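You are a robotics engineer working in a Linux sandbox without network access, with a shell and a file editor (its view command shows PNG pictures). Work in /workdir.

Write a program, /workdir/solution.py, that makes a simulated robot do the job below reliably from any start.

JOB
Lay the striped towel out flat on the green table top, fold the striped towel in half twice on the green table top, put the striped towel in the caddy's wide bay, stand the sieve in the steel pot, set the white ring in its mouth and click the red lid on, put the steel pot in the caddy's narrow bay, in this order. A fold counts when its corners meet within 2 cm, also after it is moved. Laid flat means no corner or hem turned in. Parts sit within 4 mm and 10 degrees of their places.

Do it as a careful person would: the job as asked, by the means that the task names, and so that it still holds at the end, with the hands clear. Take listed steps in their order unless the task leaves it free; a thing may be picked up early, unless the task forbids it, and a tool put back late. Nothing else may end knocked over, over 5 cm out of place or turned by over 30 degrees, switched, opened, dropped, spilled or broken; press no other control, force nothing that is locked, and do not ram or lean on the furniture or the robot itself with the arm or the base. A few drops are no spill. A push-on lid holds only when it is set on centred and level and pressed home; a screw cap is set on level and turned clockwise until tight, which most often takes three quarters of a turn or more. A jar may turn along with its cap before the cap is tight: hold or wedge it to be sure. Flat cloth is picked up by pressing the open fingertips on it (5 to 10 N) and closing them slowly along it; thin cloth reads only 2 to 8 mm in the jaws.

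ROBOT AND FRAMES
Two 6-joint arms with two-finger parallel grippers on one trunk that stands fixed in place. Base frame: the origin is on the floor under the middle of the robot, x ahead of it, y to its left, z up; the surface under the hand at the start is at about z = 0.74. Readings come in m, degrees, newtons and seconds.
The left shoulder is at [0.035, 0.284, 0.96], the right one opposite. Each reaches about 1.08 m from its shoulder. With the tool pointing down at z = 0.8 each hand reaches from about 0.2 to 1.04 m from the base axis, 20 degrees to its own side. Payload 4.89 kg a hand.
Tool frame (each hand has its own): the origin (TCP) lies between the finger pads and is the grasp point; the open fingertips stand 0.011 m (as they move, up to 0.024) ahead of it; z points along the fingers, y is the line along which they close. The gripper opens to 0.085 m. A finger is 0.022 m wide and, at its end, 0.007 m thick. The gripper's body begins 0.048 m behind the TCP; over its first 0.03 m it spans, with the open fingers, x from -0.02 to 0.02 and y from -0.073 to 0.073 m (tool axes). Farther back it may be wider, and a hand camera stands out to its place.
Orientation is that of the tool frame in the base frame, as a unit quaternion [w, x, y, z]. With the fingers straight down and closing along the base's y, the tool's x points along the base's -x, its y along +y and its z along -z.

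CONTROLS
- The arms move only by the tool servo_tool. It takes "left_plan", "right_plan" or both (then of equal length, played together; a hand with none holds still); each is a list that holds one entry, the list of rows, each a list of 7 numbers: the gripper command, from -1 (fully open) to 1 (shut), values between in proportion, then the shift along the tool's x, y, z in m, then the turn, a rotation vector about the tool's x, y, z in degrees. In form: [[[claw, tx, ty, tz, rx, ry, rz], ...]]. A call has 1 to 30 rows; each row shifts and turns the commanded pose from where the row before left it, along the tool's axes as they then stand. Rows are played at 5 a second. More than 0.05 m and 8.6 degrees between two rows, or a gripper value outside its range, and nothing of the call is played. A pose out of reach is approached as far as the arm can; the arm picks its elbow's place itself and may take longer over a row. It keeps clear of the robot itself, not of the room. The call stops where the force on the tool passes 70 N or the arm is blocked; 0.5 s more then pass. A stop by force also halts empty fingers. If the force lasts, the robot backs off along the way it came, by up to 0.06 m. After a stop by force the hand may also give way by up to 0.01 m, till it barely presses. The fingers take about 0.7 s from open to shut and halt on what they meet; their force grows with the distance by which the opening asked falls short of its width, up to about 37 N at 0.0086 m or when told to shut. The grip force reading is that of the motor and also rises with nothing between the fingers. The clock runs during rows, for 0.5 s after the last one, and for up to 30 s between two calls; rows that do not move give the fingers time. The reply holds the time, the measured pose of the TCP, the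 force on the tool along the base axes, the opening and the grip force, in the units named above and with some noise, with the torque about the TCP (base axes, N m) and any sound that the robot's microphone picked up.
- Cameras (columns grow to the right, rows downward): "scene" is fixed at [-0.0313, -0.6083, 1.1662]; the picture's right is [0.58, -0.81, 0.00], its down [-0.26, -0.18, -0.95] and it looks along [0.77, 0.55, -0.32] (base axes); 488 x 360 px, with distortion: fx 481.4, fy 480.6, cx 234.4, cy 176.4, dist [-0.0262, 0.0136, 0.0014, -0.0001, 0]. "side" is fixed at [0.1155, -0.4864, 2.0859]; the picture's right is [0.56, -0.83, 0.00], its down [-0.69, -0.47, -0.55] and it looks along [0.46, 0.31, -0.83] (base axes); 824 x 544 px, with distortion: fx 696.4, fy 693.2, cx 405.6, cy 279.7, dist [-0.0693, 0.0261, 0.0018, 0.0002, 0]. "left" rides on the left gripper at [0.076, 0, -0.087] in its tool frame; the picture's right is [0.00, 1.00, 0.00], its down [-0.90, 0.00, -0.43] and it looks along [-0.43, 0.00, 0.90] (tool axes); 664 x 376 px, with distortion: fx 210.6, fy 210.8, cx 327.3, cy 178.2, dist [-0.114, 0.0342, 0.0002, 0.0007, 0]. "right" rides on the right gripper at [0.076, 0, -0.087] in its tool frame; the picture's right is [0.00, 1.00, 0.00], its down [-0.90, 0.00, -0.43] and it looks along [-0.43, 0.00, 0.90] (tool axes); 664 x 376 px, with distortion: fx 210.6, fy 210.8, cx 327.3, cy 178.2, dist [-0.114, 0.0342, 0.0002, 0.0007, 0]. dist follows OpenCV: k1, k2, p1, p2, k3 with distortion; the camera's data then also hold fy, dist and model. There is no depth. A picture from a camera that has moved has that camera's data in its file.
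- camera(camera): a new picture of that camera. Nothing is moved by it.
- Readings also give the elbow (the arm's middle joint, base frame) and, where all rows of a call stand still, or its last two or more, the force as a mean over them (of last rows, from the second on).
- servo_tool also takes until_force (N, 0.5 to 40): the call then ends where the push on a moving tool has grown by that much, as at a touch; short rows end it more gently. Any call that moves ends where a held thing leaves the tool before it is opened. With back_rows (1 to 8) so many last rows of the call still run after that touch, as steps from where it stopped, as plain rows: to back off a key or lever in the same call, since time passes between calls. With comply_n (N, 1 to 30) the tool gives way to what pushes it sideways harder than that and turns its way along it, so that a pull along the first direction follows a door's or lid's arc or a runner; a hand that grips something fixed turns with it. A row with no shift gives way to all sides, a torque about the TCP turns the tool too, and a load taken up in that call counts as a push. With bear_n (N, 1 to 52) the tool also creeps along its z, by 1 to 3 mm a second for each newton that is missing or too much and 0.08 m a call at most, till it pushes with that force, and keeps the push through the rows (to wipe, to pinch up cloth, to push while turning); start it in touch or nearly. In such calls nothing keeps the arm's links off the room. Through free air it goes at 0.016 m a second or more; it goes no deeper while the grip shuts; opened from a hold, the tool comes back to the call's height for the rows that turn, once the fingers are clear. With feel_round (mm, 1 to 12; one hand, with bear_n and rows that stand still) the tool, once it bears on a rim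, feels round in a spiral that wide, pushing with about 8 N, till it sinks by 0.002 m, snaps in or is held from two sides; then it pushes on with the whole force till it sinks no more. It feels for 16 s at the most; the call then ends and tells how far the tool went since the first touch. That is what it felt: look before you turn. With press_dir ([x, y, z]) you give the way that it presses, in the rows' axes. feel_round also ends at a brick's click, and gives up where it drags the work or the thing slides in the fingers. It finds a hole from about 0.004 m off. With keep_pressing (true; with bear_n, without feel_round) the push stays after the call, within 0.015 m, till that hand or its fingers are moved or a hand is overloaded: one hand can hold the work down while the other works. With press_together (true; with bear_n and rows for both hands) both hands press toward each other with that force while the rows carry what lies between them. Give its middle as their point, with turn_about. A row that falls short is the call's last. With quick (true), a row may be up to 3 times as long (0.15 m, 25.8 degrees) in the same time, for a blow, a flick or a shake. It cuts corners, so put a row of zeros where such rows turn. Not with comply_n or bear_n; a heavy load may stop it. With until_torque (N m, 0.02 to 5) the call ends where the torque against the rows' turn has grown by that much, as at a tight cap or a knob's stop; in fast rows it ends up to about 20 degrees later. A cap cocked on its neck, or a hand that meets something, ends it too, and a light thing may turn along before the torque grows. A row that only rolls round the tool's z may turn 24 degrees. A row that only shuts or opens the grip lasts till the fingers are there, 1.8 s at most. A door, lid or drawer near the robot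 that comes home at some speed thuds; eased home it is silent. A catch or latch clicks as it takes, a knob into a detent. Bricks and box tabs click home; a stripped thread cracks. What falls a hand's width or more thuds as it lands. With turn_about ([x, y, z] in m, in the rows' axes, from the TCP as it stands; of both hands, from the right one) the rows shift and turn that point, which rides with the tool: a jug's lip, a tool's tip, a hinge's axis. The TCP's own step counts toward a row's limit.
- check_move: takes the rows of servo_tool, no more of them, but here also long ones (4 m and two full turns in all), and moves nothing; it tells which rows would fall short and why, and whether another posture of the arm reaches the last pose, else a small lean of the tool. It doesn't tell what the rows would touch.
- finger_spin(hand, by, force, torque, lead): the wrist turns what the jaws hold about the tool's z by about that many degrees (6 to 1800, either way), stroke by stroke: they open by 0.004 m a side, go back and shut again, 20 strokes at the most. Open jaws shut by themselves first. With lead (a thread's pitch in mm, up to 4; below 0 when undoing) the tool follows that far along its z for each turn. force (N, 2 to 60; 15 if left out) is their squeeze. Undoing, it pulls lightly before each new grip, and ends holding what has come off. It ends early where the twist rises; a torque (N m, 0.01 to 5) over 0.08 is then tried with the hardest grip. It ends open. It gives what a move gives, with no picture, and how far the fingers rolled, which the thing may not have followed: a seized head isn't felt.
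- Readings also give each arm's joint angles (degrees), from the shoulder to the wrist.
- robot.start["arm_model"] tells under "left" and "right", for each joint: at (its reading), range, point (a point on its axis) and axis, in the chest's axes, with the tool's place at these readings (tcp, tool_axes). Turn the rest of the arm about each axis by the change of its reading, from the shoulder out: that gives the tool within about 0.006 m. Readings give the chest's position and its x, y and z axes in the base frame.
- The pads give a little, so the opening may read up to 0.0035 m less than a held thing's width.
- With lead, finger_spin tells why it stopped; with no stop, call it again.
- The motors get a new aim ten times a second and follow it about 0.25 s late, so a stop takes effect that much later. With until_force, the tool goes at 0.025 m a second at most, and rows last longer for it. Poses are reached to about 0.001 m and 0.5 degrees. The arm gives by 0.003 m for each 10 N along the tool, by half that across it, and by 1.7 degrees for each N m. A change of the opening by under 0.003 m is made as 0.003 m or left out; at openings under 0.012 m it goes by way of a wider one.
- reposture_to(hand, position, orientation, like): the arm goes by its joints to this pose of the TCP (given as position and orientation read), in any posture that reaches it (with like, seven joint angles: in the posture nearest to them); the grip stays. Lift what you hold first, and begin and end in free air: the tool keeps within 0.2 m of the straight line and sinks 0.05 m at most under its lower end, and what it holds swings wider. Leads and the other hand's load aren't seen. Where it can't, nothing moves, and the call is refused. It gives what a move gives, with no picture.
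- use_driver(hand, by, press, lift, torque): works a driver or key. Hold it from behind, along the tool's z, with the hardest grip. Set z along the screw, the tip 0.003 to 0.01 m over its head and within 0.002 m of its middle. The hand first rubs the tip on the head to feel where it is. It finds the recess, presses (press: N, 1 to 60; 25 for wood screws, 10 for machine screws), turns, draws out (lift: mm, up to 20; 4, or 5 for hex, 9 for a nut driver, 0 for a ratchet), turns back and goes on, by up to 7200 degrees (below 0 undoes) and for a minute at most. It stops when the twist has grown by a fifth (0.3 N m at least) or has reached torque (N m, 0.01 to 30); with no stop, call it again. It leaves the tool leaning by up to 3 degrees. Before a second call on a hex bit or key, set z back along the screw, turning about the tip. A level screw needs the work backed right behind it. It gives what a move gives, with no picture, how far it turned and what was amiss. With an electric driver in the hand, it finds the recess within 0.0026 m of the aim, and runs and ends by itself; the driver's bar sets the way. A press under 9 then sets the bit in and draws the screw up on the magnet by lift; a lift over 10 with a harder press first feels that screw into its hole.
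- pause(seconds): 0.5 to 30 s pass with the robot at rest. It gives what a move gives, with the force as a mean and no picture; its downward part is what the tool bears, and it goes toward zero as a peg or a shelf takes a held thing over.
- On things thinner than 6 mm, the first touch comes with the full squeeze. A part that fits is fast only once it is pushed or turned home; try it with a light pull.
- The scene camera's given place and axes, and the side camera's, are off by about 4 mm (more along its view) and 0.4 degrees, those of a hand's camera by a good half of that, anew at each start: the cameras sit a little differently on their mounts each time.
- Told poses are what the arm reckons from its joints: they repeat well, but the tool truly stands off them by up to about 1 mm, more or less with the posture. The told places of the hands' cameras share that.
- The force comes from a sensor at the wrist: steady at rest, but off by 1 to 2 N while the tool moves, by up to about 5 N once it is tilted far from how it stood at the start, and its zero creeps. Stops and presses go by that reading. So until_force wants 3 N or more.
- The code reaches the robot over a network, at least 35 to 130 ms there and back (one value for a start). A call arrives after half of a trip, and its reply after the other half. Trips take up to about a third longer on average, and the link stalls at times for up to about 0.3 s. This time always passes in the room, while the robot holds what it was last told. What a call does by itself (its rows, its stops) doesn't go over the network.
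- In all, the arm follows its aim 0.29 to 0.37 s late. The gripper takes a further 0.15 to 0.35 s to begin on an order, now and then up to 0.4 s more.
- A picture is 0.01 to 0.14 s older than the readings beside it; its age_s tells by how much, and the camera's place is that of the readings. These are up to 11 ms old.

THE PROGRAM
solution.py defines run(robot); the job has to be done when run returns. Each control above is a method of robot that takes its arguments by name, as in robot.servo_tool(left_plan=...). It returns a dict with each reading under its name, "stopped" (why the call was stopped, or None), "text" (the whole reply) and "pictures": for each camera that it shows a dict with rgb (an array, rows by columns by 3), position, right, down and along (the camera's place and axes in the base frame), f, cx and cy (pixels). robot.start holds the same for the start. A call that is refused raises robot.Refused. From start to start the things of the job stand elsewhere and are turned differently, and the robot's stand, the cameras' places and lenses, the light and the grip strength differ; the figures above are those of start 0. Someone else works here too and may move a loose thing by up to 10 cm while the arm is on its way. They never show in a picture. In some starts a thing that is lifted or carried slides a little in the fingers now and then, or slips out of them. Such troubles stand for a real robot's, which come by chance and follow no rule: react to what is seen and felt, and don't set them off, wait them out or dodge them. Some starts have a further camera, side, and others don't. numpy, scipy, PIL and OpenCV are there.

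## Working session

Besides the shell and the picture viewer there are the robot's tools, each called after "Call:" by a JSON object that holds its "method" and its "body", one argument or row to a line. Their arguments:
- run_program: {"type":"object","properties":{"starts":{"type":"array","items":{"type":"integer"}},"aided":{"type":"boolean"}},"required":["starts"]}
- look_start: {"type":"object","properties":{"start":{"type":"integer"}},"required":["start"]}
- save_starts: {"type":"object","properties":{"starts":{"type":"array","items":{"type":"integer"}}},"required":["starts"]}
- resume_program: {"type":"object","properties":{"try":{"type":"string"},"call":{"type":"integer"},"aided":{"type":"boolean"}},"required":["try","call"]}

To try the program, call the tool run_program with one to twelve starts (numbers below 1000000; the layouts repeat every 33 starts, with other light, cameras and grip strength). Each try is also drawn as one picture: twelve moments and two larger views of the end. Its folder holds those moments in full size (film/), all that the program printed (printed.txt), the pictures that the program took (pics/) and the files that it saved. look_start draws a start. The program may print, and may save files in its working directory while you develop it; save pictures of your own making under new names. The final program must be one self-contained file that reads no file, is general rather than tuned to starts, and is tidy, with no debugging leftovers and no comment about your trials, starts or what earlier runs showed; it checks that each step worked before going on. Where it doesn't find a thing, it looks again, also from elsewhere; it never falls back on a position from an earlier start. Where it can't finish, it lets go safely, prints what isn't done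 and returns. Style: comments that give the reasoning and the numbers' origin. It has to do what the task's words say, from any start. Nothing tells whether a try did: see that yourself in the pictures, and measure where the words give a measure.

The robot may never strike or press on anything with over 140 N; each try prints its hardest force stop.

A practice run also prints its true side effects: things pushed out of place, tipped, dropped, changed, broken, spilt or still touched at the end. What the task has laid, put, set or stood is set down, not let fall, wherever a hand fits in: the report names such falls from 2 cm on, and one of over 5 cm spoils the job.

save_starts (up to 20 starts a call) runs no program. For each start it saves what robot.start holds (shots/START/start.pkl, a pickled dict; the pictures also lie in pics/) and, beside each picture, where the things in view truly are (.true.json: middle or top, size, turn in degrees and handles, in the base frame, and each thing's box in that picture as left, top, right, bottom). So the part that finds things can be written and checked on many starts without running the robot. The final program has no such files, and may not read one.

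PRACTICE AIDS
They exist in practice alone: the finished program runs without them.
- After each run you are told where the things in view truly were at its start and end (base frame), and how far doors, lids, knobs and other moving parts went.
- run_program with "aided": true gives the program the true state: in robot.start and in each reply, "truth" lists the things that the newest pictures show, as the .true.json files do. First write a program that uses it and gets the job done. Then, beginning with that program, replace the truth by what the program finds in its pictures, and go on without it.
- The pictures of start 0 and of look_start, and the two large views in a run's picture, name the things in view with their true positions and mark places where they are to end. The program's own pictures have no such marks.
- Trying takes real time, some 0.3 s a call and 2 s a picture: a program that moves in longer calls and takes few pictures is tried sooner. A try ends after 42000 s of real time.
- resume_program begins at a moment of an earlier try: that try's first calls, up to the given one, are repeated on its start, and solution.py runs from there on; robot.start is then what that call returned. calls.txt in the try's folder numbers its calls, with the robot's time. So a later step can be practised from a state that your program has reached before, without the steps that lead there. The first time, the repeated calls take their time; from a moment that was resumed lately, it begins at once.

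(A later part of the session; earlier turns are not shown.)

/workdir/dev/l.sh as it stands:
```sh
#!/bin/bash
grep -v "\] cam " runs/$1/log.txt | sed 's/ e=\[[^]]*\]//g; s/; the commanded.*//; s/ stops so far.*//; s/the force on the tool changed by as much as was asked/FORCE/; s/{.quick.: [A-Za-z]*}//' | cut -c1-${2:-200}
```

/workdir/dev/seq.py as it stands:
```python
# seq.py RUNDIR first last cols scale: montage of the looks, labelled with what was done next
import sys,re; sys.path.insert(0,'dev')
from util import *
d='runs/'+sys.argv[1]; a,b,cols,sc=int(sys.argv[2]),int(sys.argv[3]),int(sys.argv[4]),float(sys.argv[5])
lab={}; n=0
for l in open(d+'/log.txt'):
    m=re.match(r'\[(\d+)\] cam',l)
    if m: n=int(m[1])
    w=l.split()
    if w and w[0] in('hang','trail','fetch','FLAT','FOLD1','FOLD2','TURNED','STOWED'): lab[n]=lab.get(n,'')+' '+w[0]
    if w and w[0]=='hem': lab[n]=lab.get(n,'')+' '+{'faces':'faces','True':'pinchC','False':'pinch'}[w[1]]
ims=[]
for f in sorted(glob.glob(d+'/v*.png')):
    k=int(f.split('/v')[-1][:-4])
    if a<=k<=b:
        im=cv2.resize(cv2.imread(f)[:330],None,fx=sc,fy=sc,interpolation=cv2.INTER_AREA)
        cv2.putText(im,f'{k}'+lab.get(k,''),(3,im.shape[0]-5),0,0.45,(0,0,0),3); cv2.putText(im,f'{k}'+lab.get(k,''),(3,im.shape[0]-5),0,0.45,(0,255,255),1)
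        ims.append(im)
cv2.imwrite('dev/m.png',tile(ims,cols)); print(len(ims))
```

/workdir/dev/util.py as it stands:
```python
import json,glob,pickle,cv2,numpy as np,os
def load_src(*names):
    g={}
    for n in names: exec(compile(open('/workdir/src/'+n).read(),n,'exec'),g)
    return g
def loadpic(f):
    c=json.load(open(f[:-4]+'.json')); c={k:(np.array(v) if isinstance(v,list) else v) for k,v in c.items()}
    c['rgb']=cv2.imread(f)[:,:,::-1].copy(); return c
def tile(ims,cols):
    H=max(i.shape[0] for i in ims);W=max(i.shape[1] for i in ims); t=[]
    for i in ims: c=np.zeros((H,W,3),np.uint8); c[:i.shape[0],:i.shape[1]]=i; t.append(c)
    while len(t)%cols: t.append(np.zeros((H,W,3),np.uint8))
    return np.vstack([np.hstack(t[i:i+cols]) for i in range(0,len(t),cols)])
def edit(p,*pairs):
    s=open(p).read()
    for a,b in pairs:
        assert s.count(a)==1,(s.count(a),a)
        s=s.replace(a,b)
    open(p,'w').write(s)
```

View /workdir/dev/m.png

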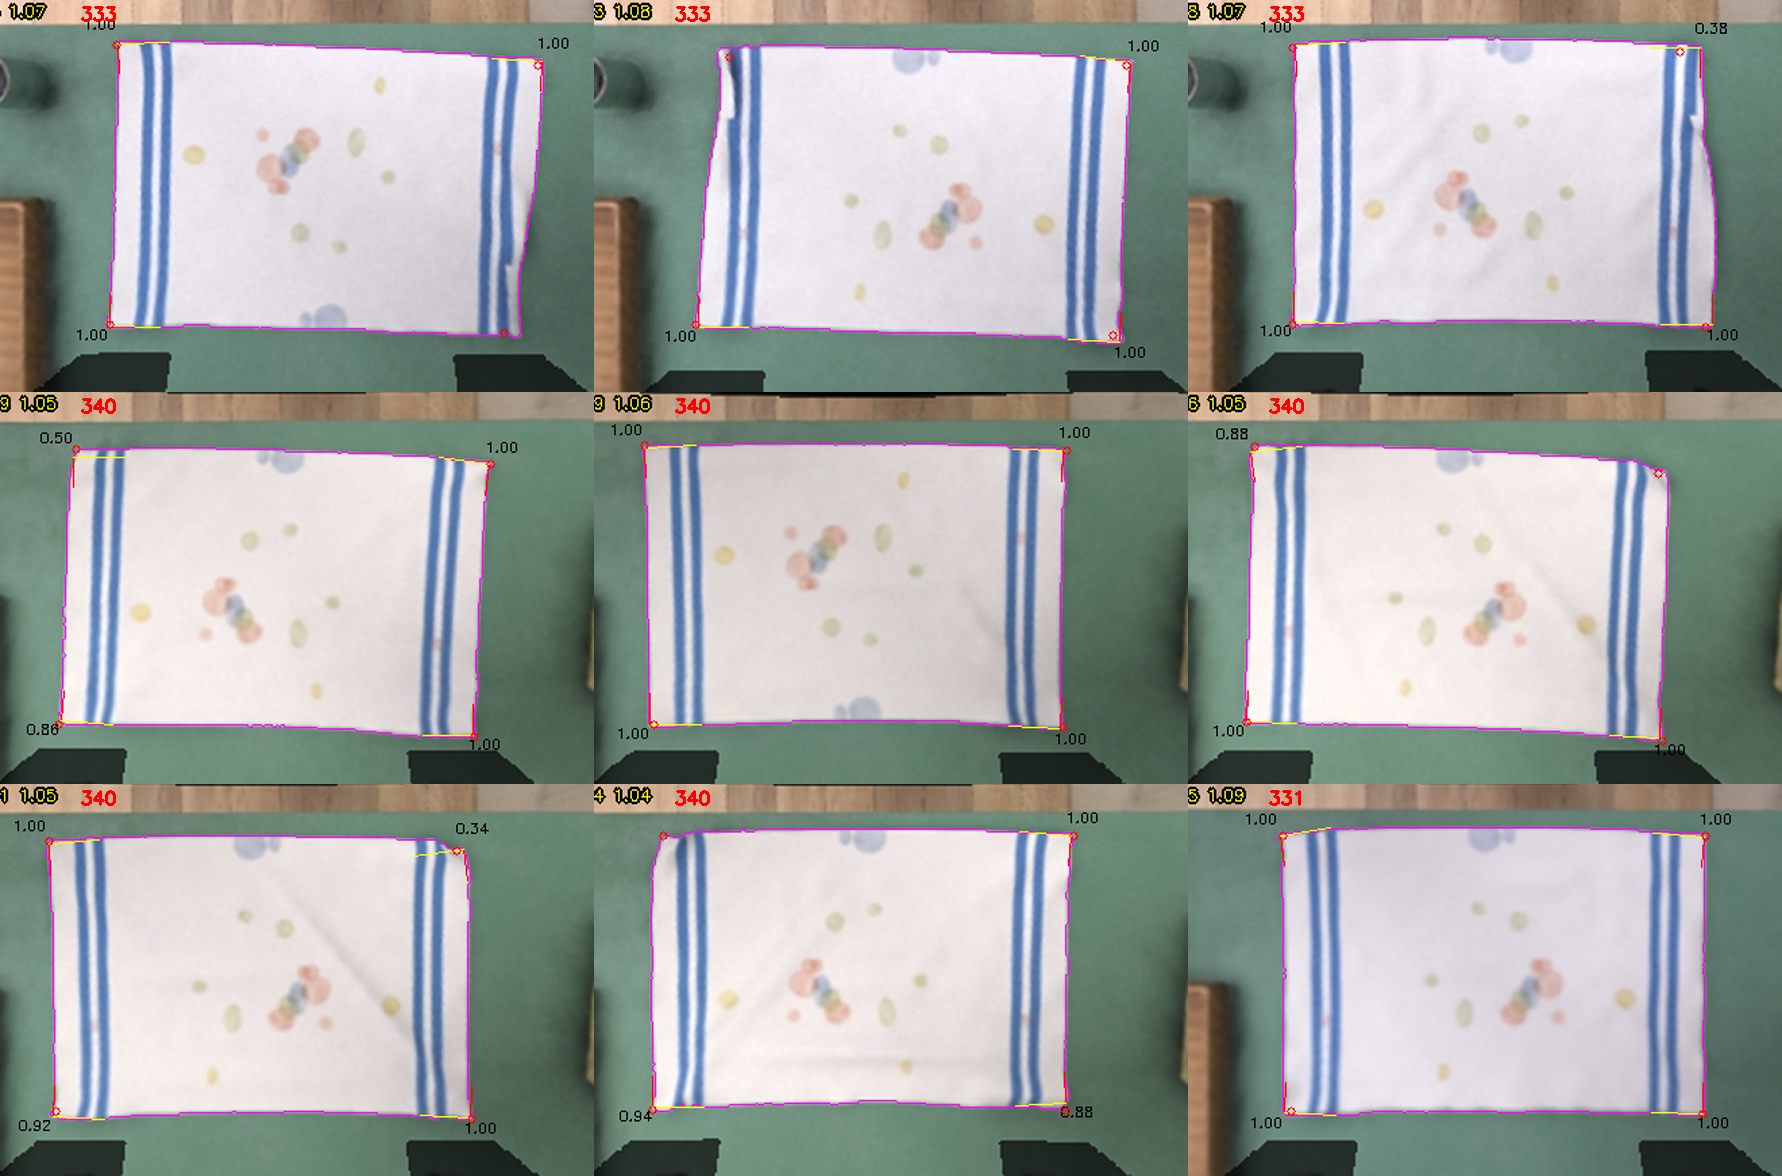

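```bash
cd /workdir; python3 dev/seq.py 037_start333 0 215 5 0.8;  bash dev/l.sh 037_start333 | grep -v "TRUE\|cand" | cut -c1-260 | head -64
```

```text
21
{'limit': 1000}
[1] t=1.8 +1.8 4 rows  | l [0.8601, 0.2895, 1.0503] F=[-0.6, -0.3, -0.4] w=0.0853 | r [0.6192, -0.2499, 1.0208] F=[-0.2, -0.3, 0.6] w=0.0853
[3] t=3.4 +1.6 3 rows  | l [0.7798, 0.2546, 1.0003] F=[-0.4, 0.1, -0.3] w=0.0853 | r [0.6197, -0.2495, 1.0205] F=[-0.2, 0.2, 0.4] w=0.0853
survey 0.601 -0.07 0.524 [0.771, 0.195]
shape? 1 [0.0841, 0.123, 0.2497, 0.2761] 0.0423 0.183
hang [1.078, 0.271] 0.5294
[5] t=7.6 +4.2 11 rows  | l [1.0241, 0.2683, 0.8291] F=[1.7, -1.6, 1.1] w=0.0443
[6] t=8.9 +1.3 3 rows  | l [1.0464, 0.2697, 0.77] F=[1.5, -1.4, 0.8] w=0.0443
[7] t=10.8 +1.9 10 rows {'bear_n': 7} | l [1.0492, 0.2687, 0.7671] F=[1.7, -3.3, 9.7] w=0.0269 left hand out of reach, approached as far as the arm can: row 4 (row 4: joint 6 at its end (1 is at the s
[8] t=11.9 +1.1 pause | l [1.0492, 0.2687, 0.7671] F=[1.7, -3.3, 9.6] w=0.0269 | r [0.6196, -0.2497, 1.0204] F=[-0.2, 0.4, -0.2] w=0.0853
[9] t=14.0 +2.1 5 rows  | l [1.0482, 0.2708, 0.8212] F=[1.7, -1.6, 0.6] w=0.0403
[10] t=17.9 +3.9 12 rows  | l [0.7694, 0.197, 1.0462] F=[-0.2, 0.1, -0.2] w=0.0848 | r [0.6198, -0.2496, 1.0203] F=[0.0, 0.2, 0.4] w=0.0853
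shape? 1 [0.1108, 0.1202, 0.2322, 0.298] 0.0423 0.1782
hang [1.084, 0.286] 0.0
[12] t=21.3 +3.4 11 rows  | l [1.0255, 0.2766, 0.8235] F=[1.9, -1.6, 1.2] w=0.0441
[13] t=22.6 +1.3 3 rows  | l [1.0498, 0.2817, 0.7665] F=[2.6, -1.4, 1.9] w=0.0441
[14] t=25.9 +3.3 10 rows {'bear_n': 7} | l [1.0459, 0.3017, 0.7679] F=[2.8, -4.1, 10.0] w=0.0044
[15] t=32.6 +6.7 30 rows  | l [0.7394, 0.3107, 1.0318] F=[-0.3, -0.4, 0.0] w=0.0027
[16] t=34.3 +1.7 5 rows  | l [0.7388, 0.4611, 0.899] F=[0.0, -0.6, 0.1] w=0.0027
[17] t=36.2 +1.9 6 rows  | r [0.7564, 0.11, 0.9996] F=[0.0, -0.3, 0.3] w=0.0853
trail [([0.642, 0.17], 0.94), ([0.833, 0.149], 0.44), ([0.814, 0.14], 0.0)] on_hem 0 (np.float64(57.0), 0)
[19] t=38.3 +2.1 5 rows  | r [0.6531, 0.1891, 0.8323] F=[0.3, 0.3, 0.4] w=0.0441
[20] t=39.6 +1.3 3 rows  | r [0.6531, 0.189, 0.7675] F=[0.6, 0.2, 0.4] w=0.0441
[21] t=42.7 +3.1 10 rows {'bear_n': 7} | r [0.6358, 0.2016, 0.7657] F=[2.1, -0.6, 7.1] w=0.0032
[22] t=46.0 +3.3 9 rows  | l [0.6986, 0.338, 1.0591] F=[0.0, -0.6, 0.1] w=0.0027 | r [0.6998, 0.0541, 1.0614] F=[-0.5, -0.3, -0.2] w=0.0032
[23] t=50.2 +4.2 2 rows {'until_force': 3} | l [0.699, 0.4176, 1.0584] F=[0.1, -1.9, -0.5] w=0.0027 | r [0.6998, -0.0245, 1.0611] F=[0.1, 1.3, -0.6] w=0.0032 !! stopped in row 2 (right hand): FORCE
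span 0.4384 1.6
[24] t=56.0 +5.8 21 rows  | l [0.866, 0.4149, 0.7768] F=[0.0, -1.4, 0.0] w=0.0027 | r [0.8684, -0.0247, 0.7775] F=[0.2, 1.5, -0.3] w=0.0032
[25] t=58.9 +2.9 8 rows  | l [0.9052, 0.4143, 0.8258] F=[0.1, 0.2, -0.8] w=0.0221 | r [0.908, -0.0246, 0.8269] F=[0.3, -0.5, -0.6] w=0.0221
[26] t=61.3 +2.4 7 rows  | l [0.7713, 0.1942, 1.0502] F=[-0.2, 0.0, 0.4] w=0.0853 | r [0.6209, -0.2505, 1.0208] F=[0.2, 0.3, -0.2] w=0.0848
[28] t=62.6 +1.3 2 rows  | l [0.8001, 0.1869, 1.0798] F=[-0.2, 0.0, -0.4] w=0.0853 | r [0.621, -0.2509, 1.0209] F=[-0.1, 0.3, 0.6] w=0.0848
shape? 1 [0.1265, 0.2634, 0.3097, 0.4542] 0.0271 -0.0001
hem False [([0.876, 0.42], 0.0), ([0.676, 0.076], 0.92)] [(60, 0), (60, 0)]
[30] t=65.0 +2.4 6 rows  | l [0.8753, 0.394, 0.833] F=[-0.3, -0.2, -0.1] w=0.0397 | r [0.6981, 0.0837, 0.833] F=[0.1, 0.3, -0.1] w=0.0403
[31] t=66.3 +1.3 3 rows  | l [0.8762, 0.3939, 0.7682] F=[0.3, -0.1, 0.3] w=0.0397 | r [0.6984, 0.0837, 0.7681] F=[0.7, -0.2, 0.2] w=0.0403
[32] t=69.2 +2.9 10 rows {'bear_n': 7} | l [0.8933, 0.3836, 0.7657] F=[-1.5, 0.4, 6.6] w=0.0032 | r [0.7158, 0.0741, 0.7657] F=[-2.2, 0.8, 7.6] w=0.0027
[33] t=72.2 +3.0 10 rows  | l [0.7012, 0.3723, 1.0624] F=[0.1, -0.3, -0.5] w=0.0027 | r [0.7001, 0.0163, 1.0624] F=[0.0, 0.1, 0.0] w=0.0027
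[34] t=73.9 +1.7 2 rows {'until_force': 3} | l [0.7013, 0.3888, 1.0626] F=[-0.1, -0.9, -0.3] w=0.0027 | r [0.7003, 0.0006, 1.0622] F=[-0.4, -0.3, -0.3] w=0.0027 !! stopped in row 2 (right hand): FORCE
span 0.3883 0.3
[35] t=79.0 +5.1 21 rows  | l [0.8674, 0.3895, 0.7763] F=[-0.2, -0.7, -0.1] w=0.0027 | r [0.8656, 0.0009, 0.7752] F=[0.2, 0.3, 0.7] w=0.0027
[36] t=81.7 +2.7 8 rows  | l [0.9068, 0.3895, 0.8265] F=[-0.1, 0.1, -0.7] w=0.0221 | r [0.9049, 0.0012, 0.825] F=[0.1, -0.4, -0.3] w=0.0221
[37] t=84.8 +3.1 7 rows  | l [0.7713, 0.1935, 1.0503] F=[-0.1, 0.0, 0.0] w=0.0853 | r [0.6192, -0.2501, 1.0196] F=[0.0, 0.0, -0.5] w=0.0853
[39] t=85.9 +1.1 1 rows  | r [0.6192, -0.2502, 1.0196] F=[0.0, -0.1, -0.5] w=0.0853
shape? 1 [0.1292, 0.2697, 0.3936, 0.4079] 0.0573 0.0005
hem False [([0.809, 0.416], 0.94), ([0.64, 0.082], 0.0)] [(63, 0), (63, 0)]
[40] t=87.9 +2.0 6 rows  | l [0.8146, 0.3938, 0.833] F=[-0.4, -0.8, -0.1] w=0.0399 | r [0.6615, 0.0967, 0.8327] F=[-0.1, -0.5, -0.6] w=0.0403
[41] t=89.3 +1.4 3 rows  | l [0.8144, 0.393, 0.7683] F=[-0.1, -0.5, 0.0] w=0.0399 | r [0.6613, 0.0962, 0.7676] F=[-0.2, -0.3, 0.2] w=0.0403
[42] t=92.4 +3.1 10 rows {'bear_n': 7} | l [0.8327, 0.3844, 0.7653] F=[-1.2, -0.4, 7.3] w=0.0027 | r [0.68, 0.0887, 0.7656] F=[-1.0, 1.5, 7.6] w=0.0032
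[43] t=95.7 +3.3 9 rows  | l [0.7002, 0.3612, 1.0601] F=[0.2, -1.2, -0.1] w=0.0027 | r [0.7015, 0.0262, 1.0596] F=[0.2, 0.4, 0.9] w=0.0032
[44] t=97.2 +1.5 2 rows {'until_force': 3} | l [0.7003, 0.3733, 1.0602] F=[-0.3, -0.7, -0.1] w=0.0027 | r [0.7016, 0.0142, 1.0597] F=[0.1, -0.4, -0.1] w=0.0027 !! stopped in row 1 (right hand): FORCE
span 0.359 0.15
[45] t=103.0 +5.8 21 rows  | l [0.867, 0.3732, 0.7778] F=[0.2, -0.2, 0.3] w=0.0027 | r [0.867, 0.0142, 0.7783] F=[-0.3, -0.2, -0.1] w=0.0027
[46] t=105.8 +2.8 8 rows  | l [0.9061, 0.3734, 0.8285] F=[0.2, -0.6, 0.4] w=0.0216 | r [0.9053, 0.0133, 0.8286] F=[0.2, -0.1, 0.3] w=0.0221
[47] t=108.3 +2.5 8 rows  | l [0.7696, 0.1944, 1.0513] F=[0.2, -0.6, -0.3] w=0.0853 | r [0.6191, -0.2497, 1.0208] F=[0.4, -0.1, -0.3] w=0.0853
[49] t=109.6 +1.3 1 rows  | r [0.6192, -0.2494, 1.0209] F=[0.4, -0.2, -0.2] w=0.0853
shape? 1 [0.2788, 0.2809, 0.4021, 0.4156] 0.0067 0.0021
hem faces [0.6212, 0.3812] [0.614, -0.0208]
[50] t=111.9 +2.3 7 rows  | l [0.6667, 0.3576, 0.8168] F=[0.1, -0.4, -0.3] w=0.0 | r [0.6578, 0.0059, 0.816] F=[-0.3, -0.8, 0.0] w=0.0
mount left [-0.0021, -0.0004]
mount right [-0.0034, 0.0027]
   corner [0.6296, 0.3793] vs guess [8.0, -2.0] vs true [-3.0, 17.0] bare 0.7222
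   corner [0.624, -0.0244] vs guess [10.0, -4.0] vs true [0.0, -1.0] bare 0.75
[53] t=113.7 +1.8 4 rows  | l [0.6754, 0.3558, 0.7703] F=[0.3, -0.1, 0.4] w=0.0 | r [0.6682, 0.0024, 0.7701] F=[-0.1, -0.2, 0.5] w=0.0
[54] t=115.8 +2.1 7 rows {'bear_n': 5} | l [0.6303, 0.3543, 0.7659] F=[1.3, -0.2, 4.2] w=0.0 | r [0.6311, 0.0012, 0.7654] F=[0.5, 0.3, 8.1] w=0.0
```

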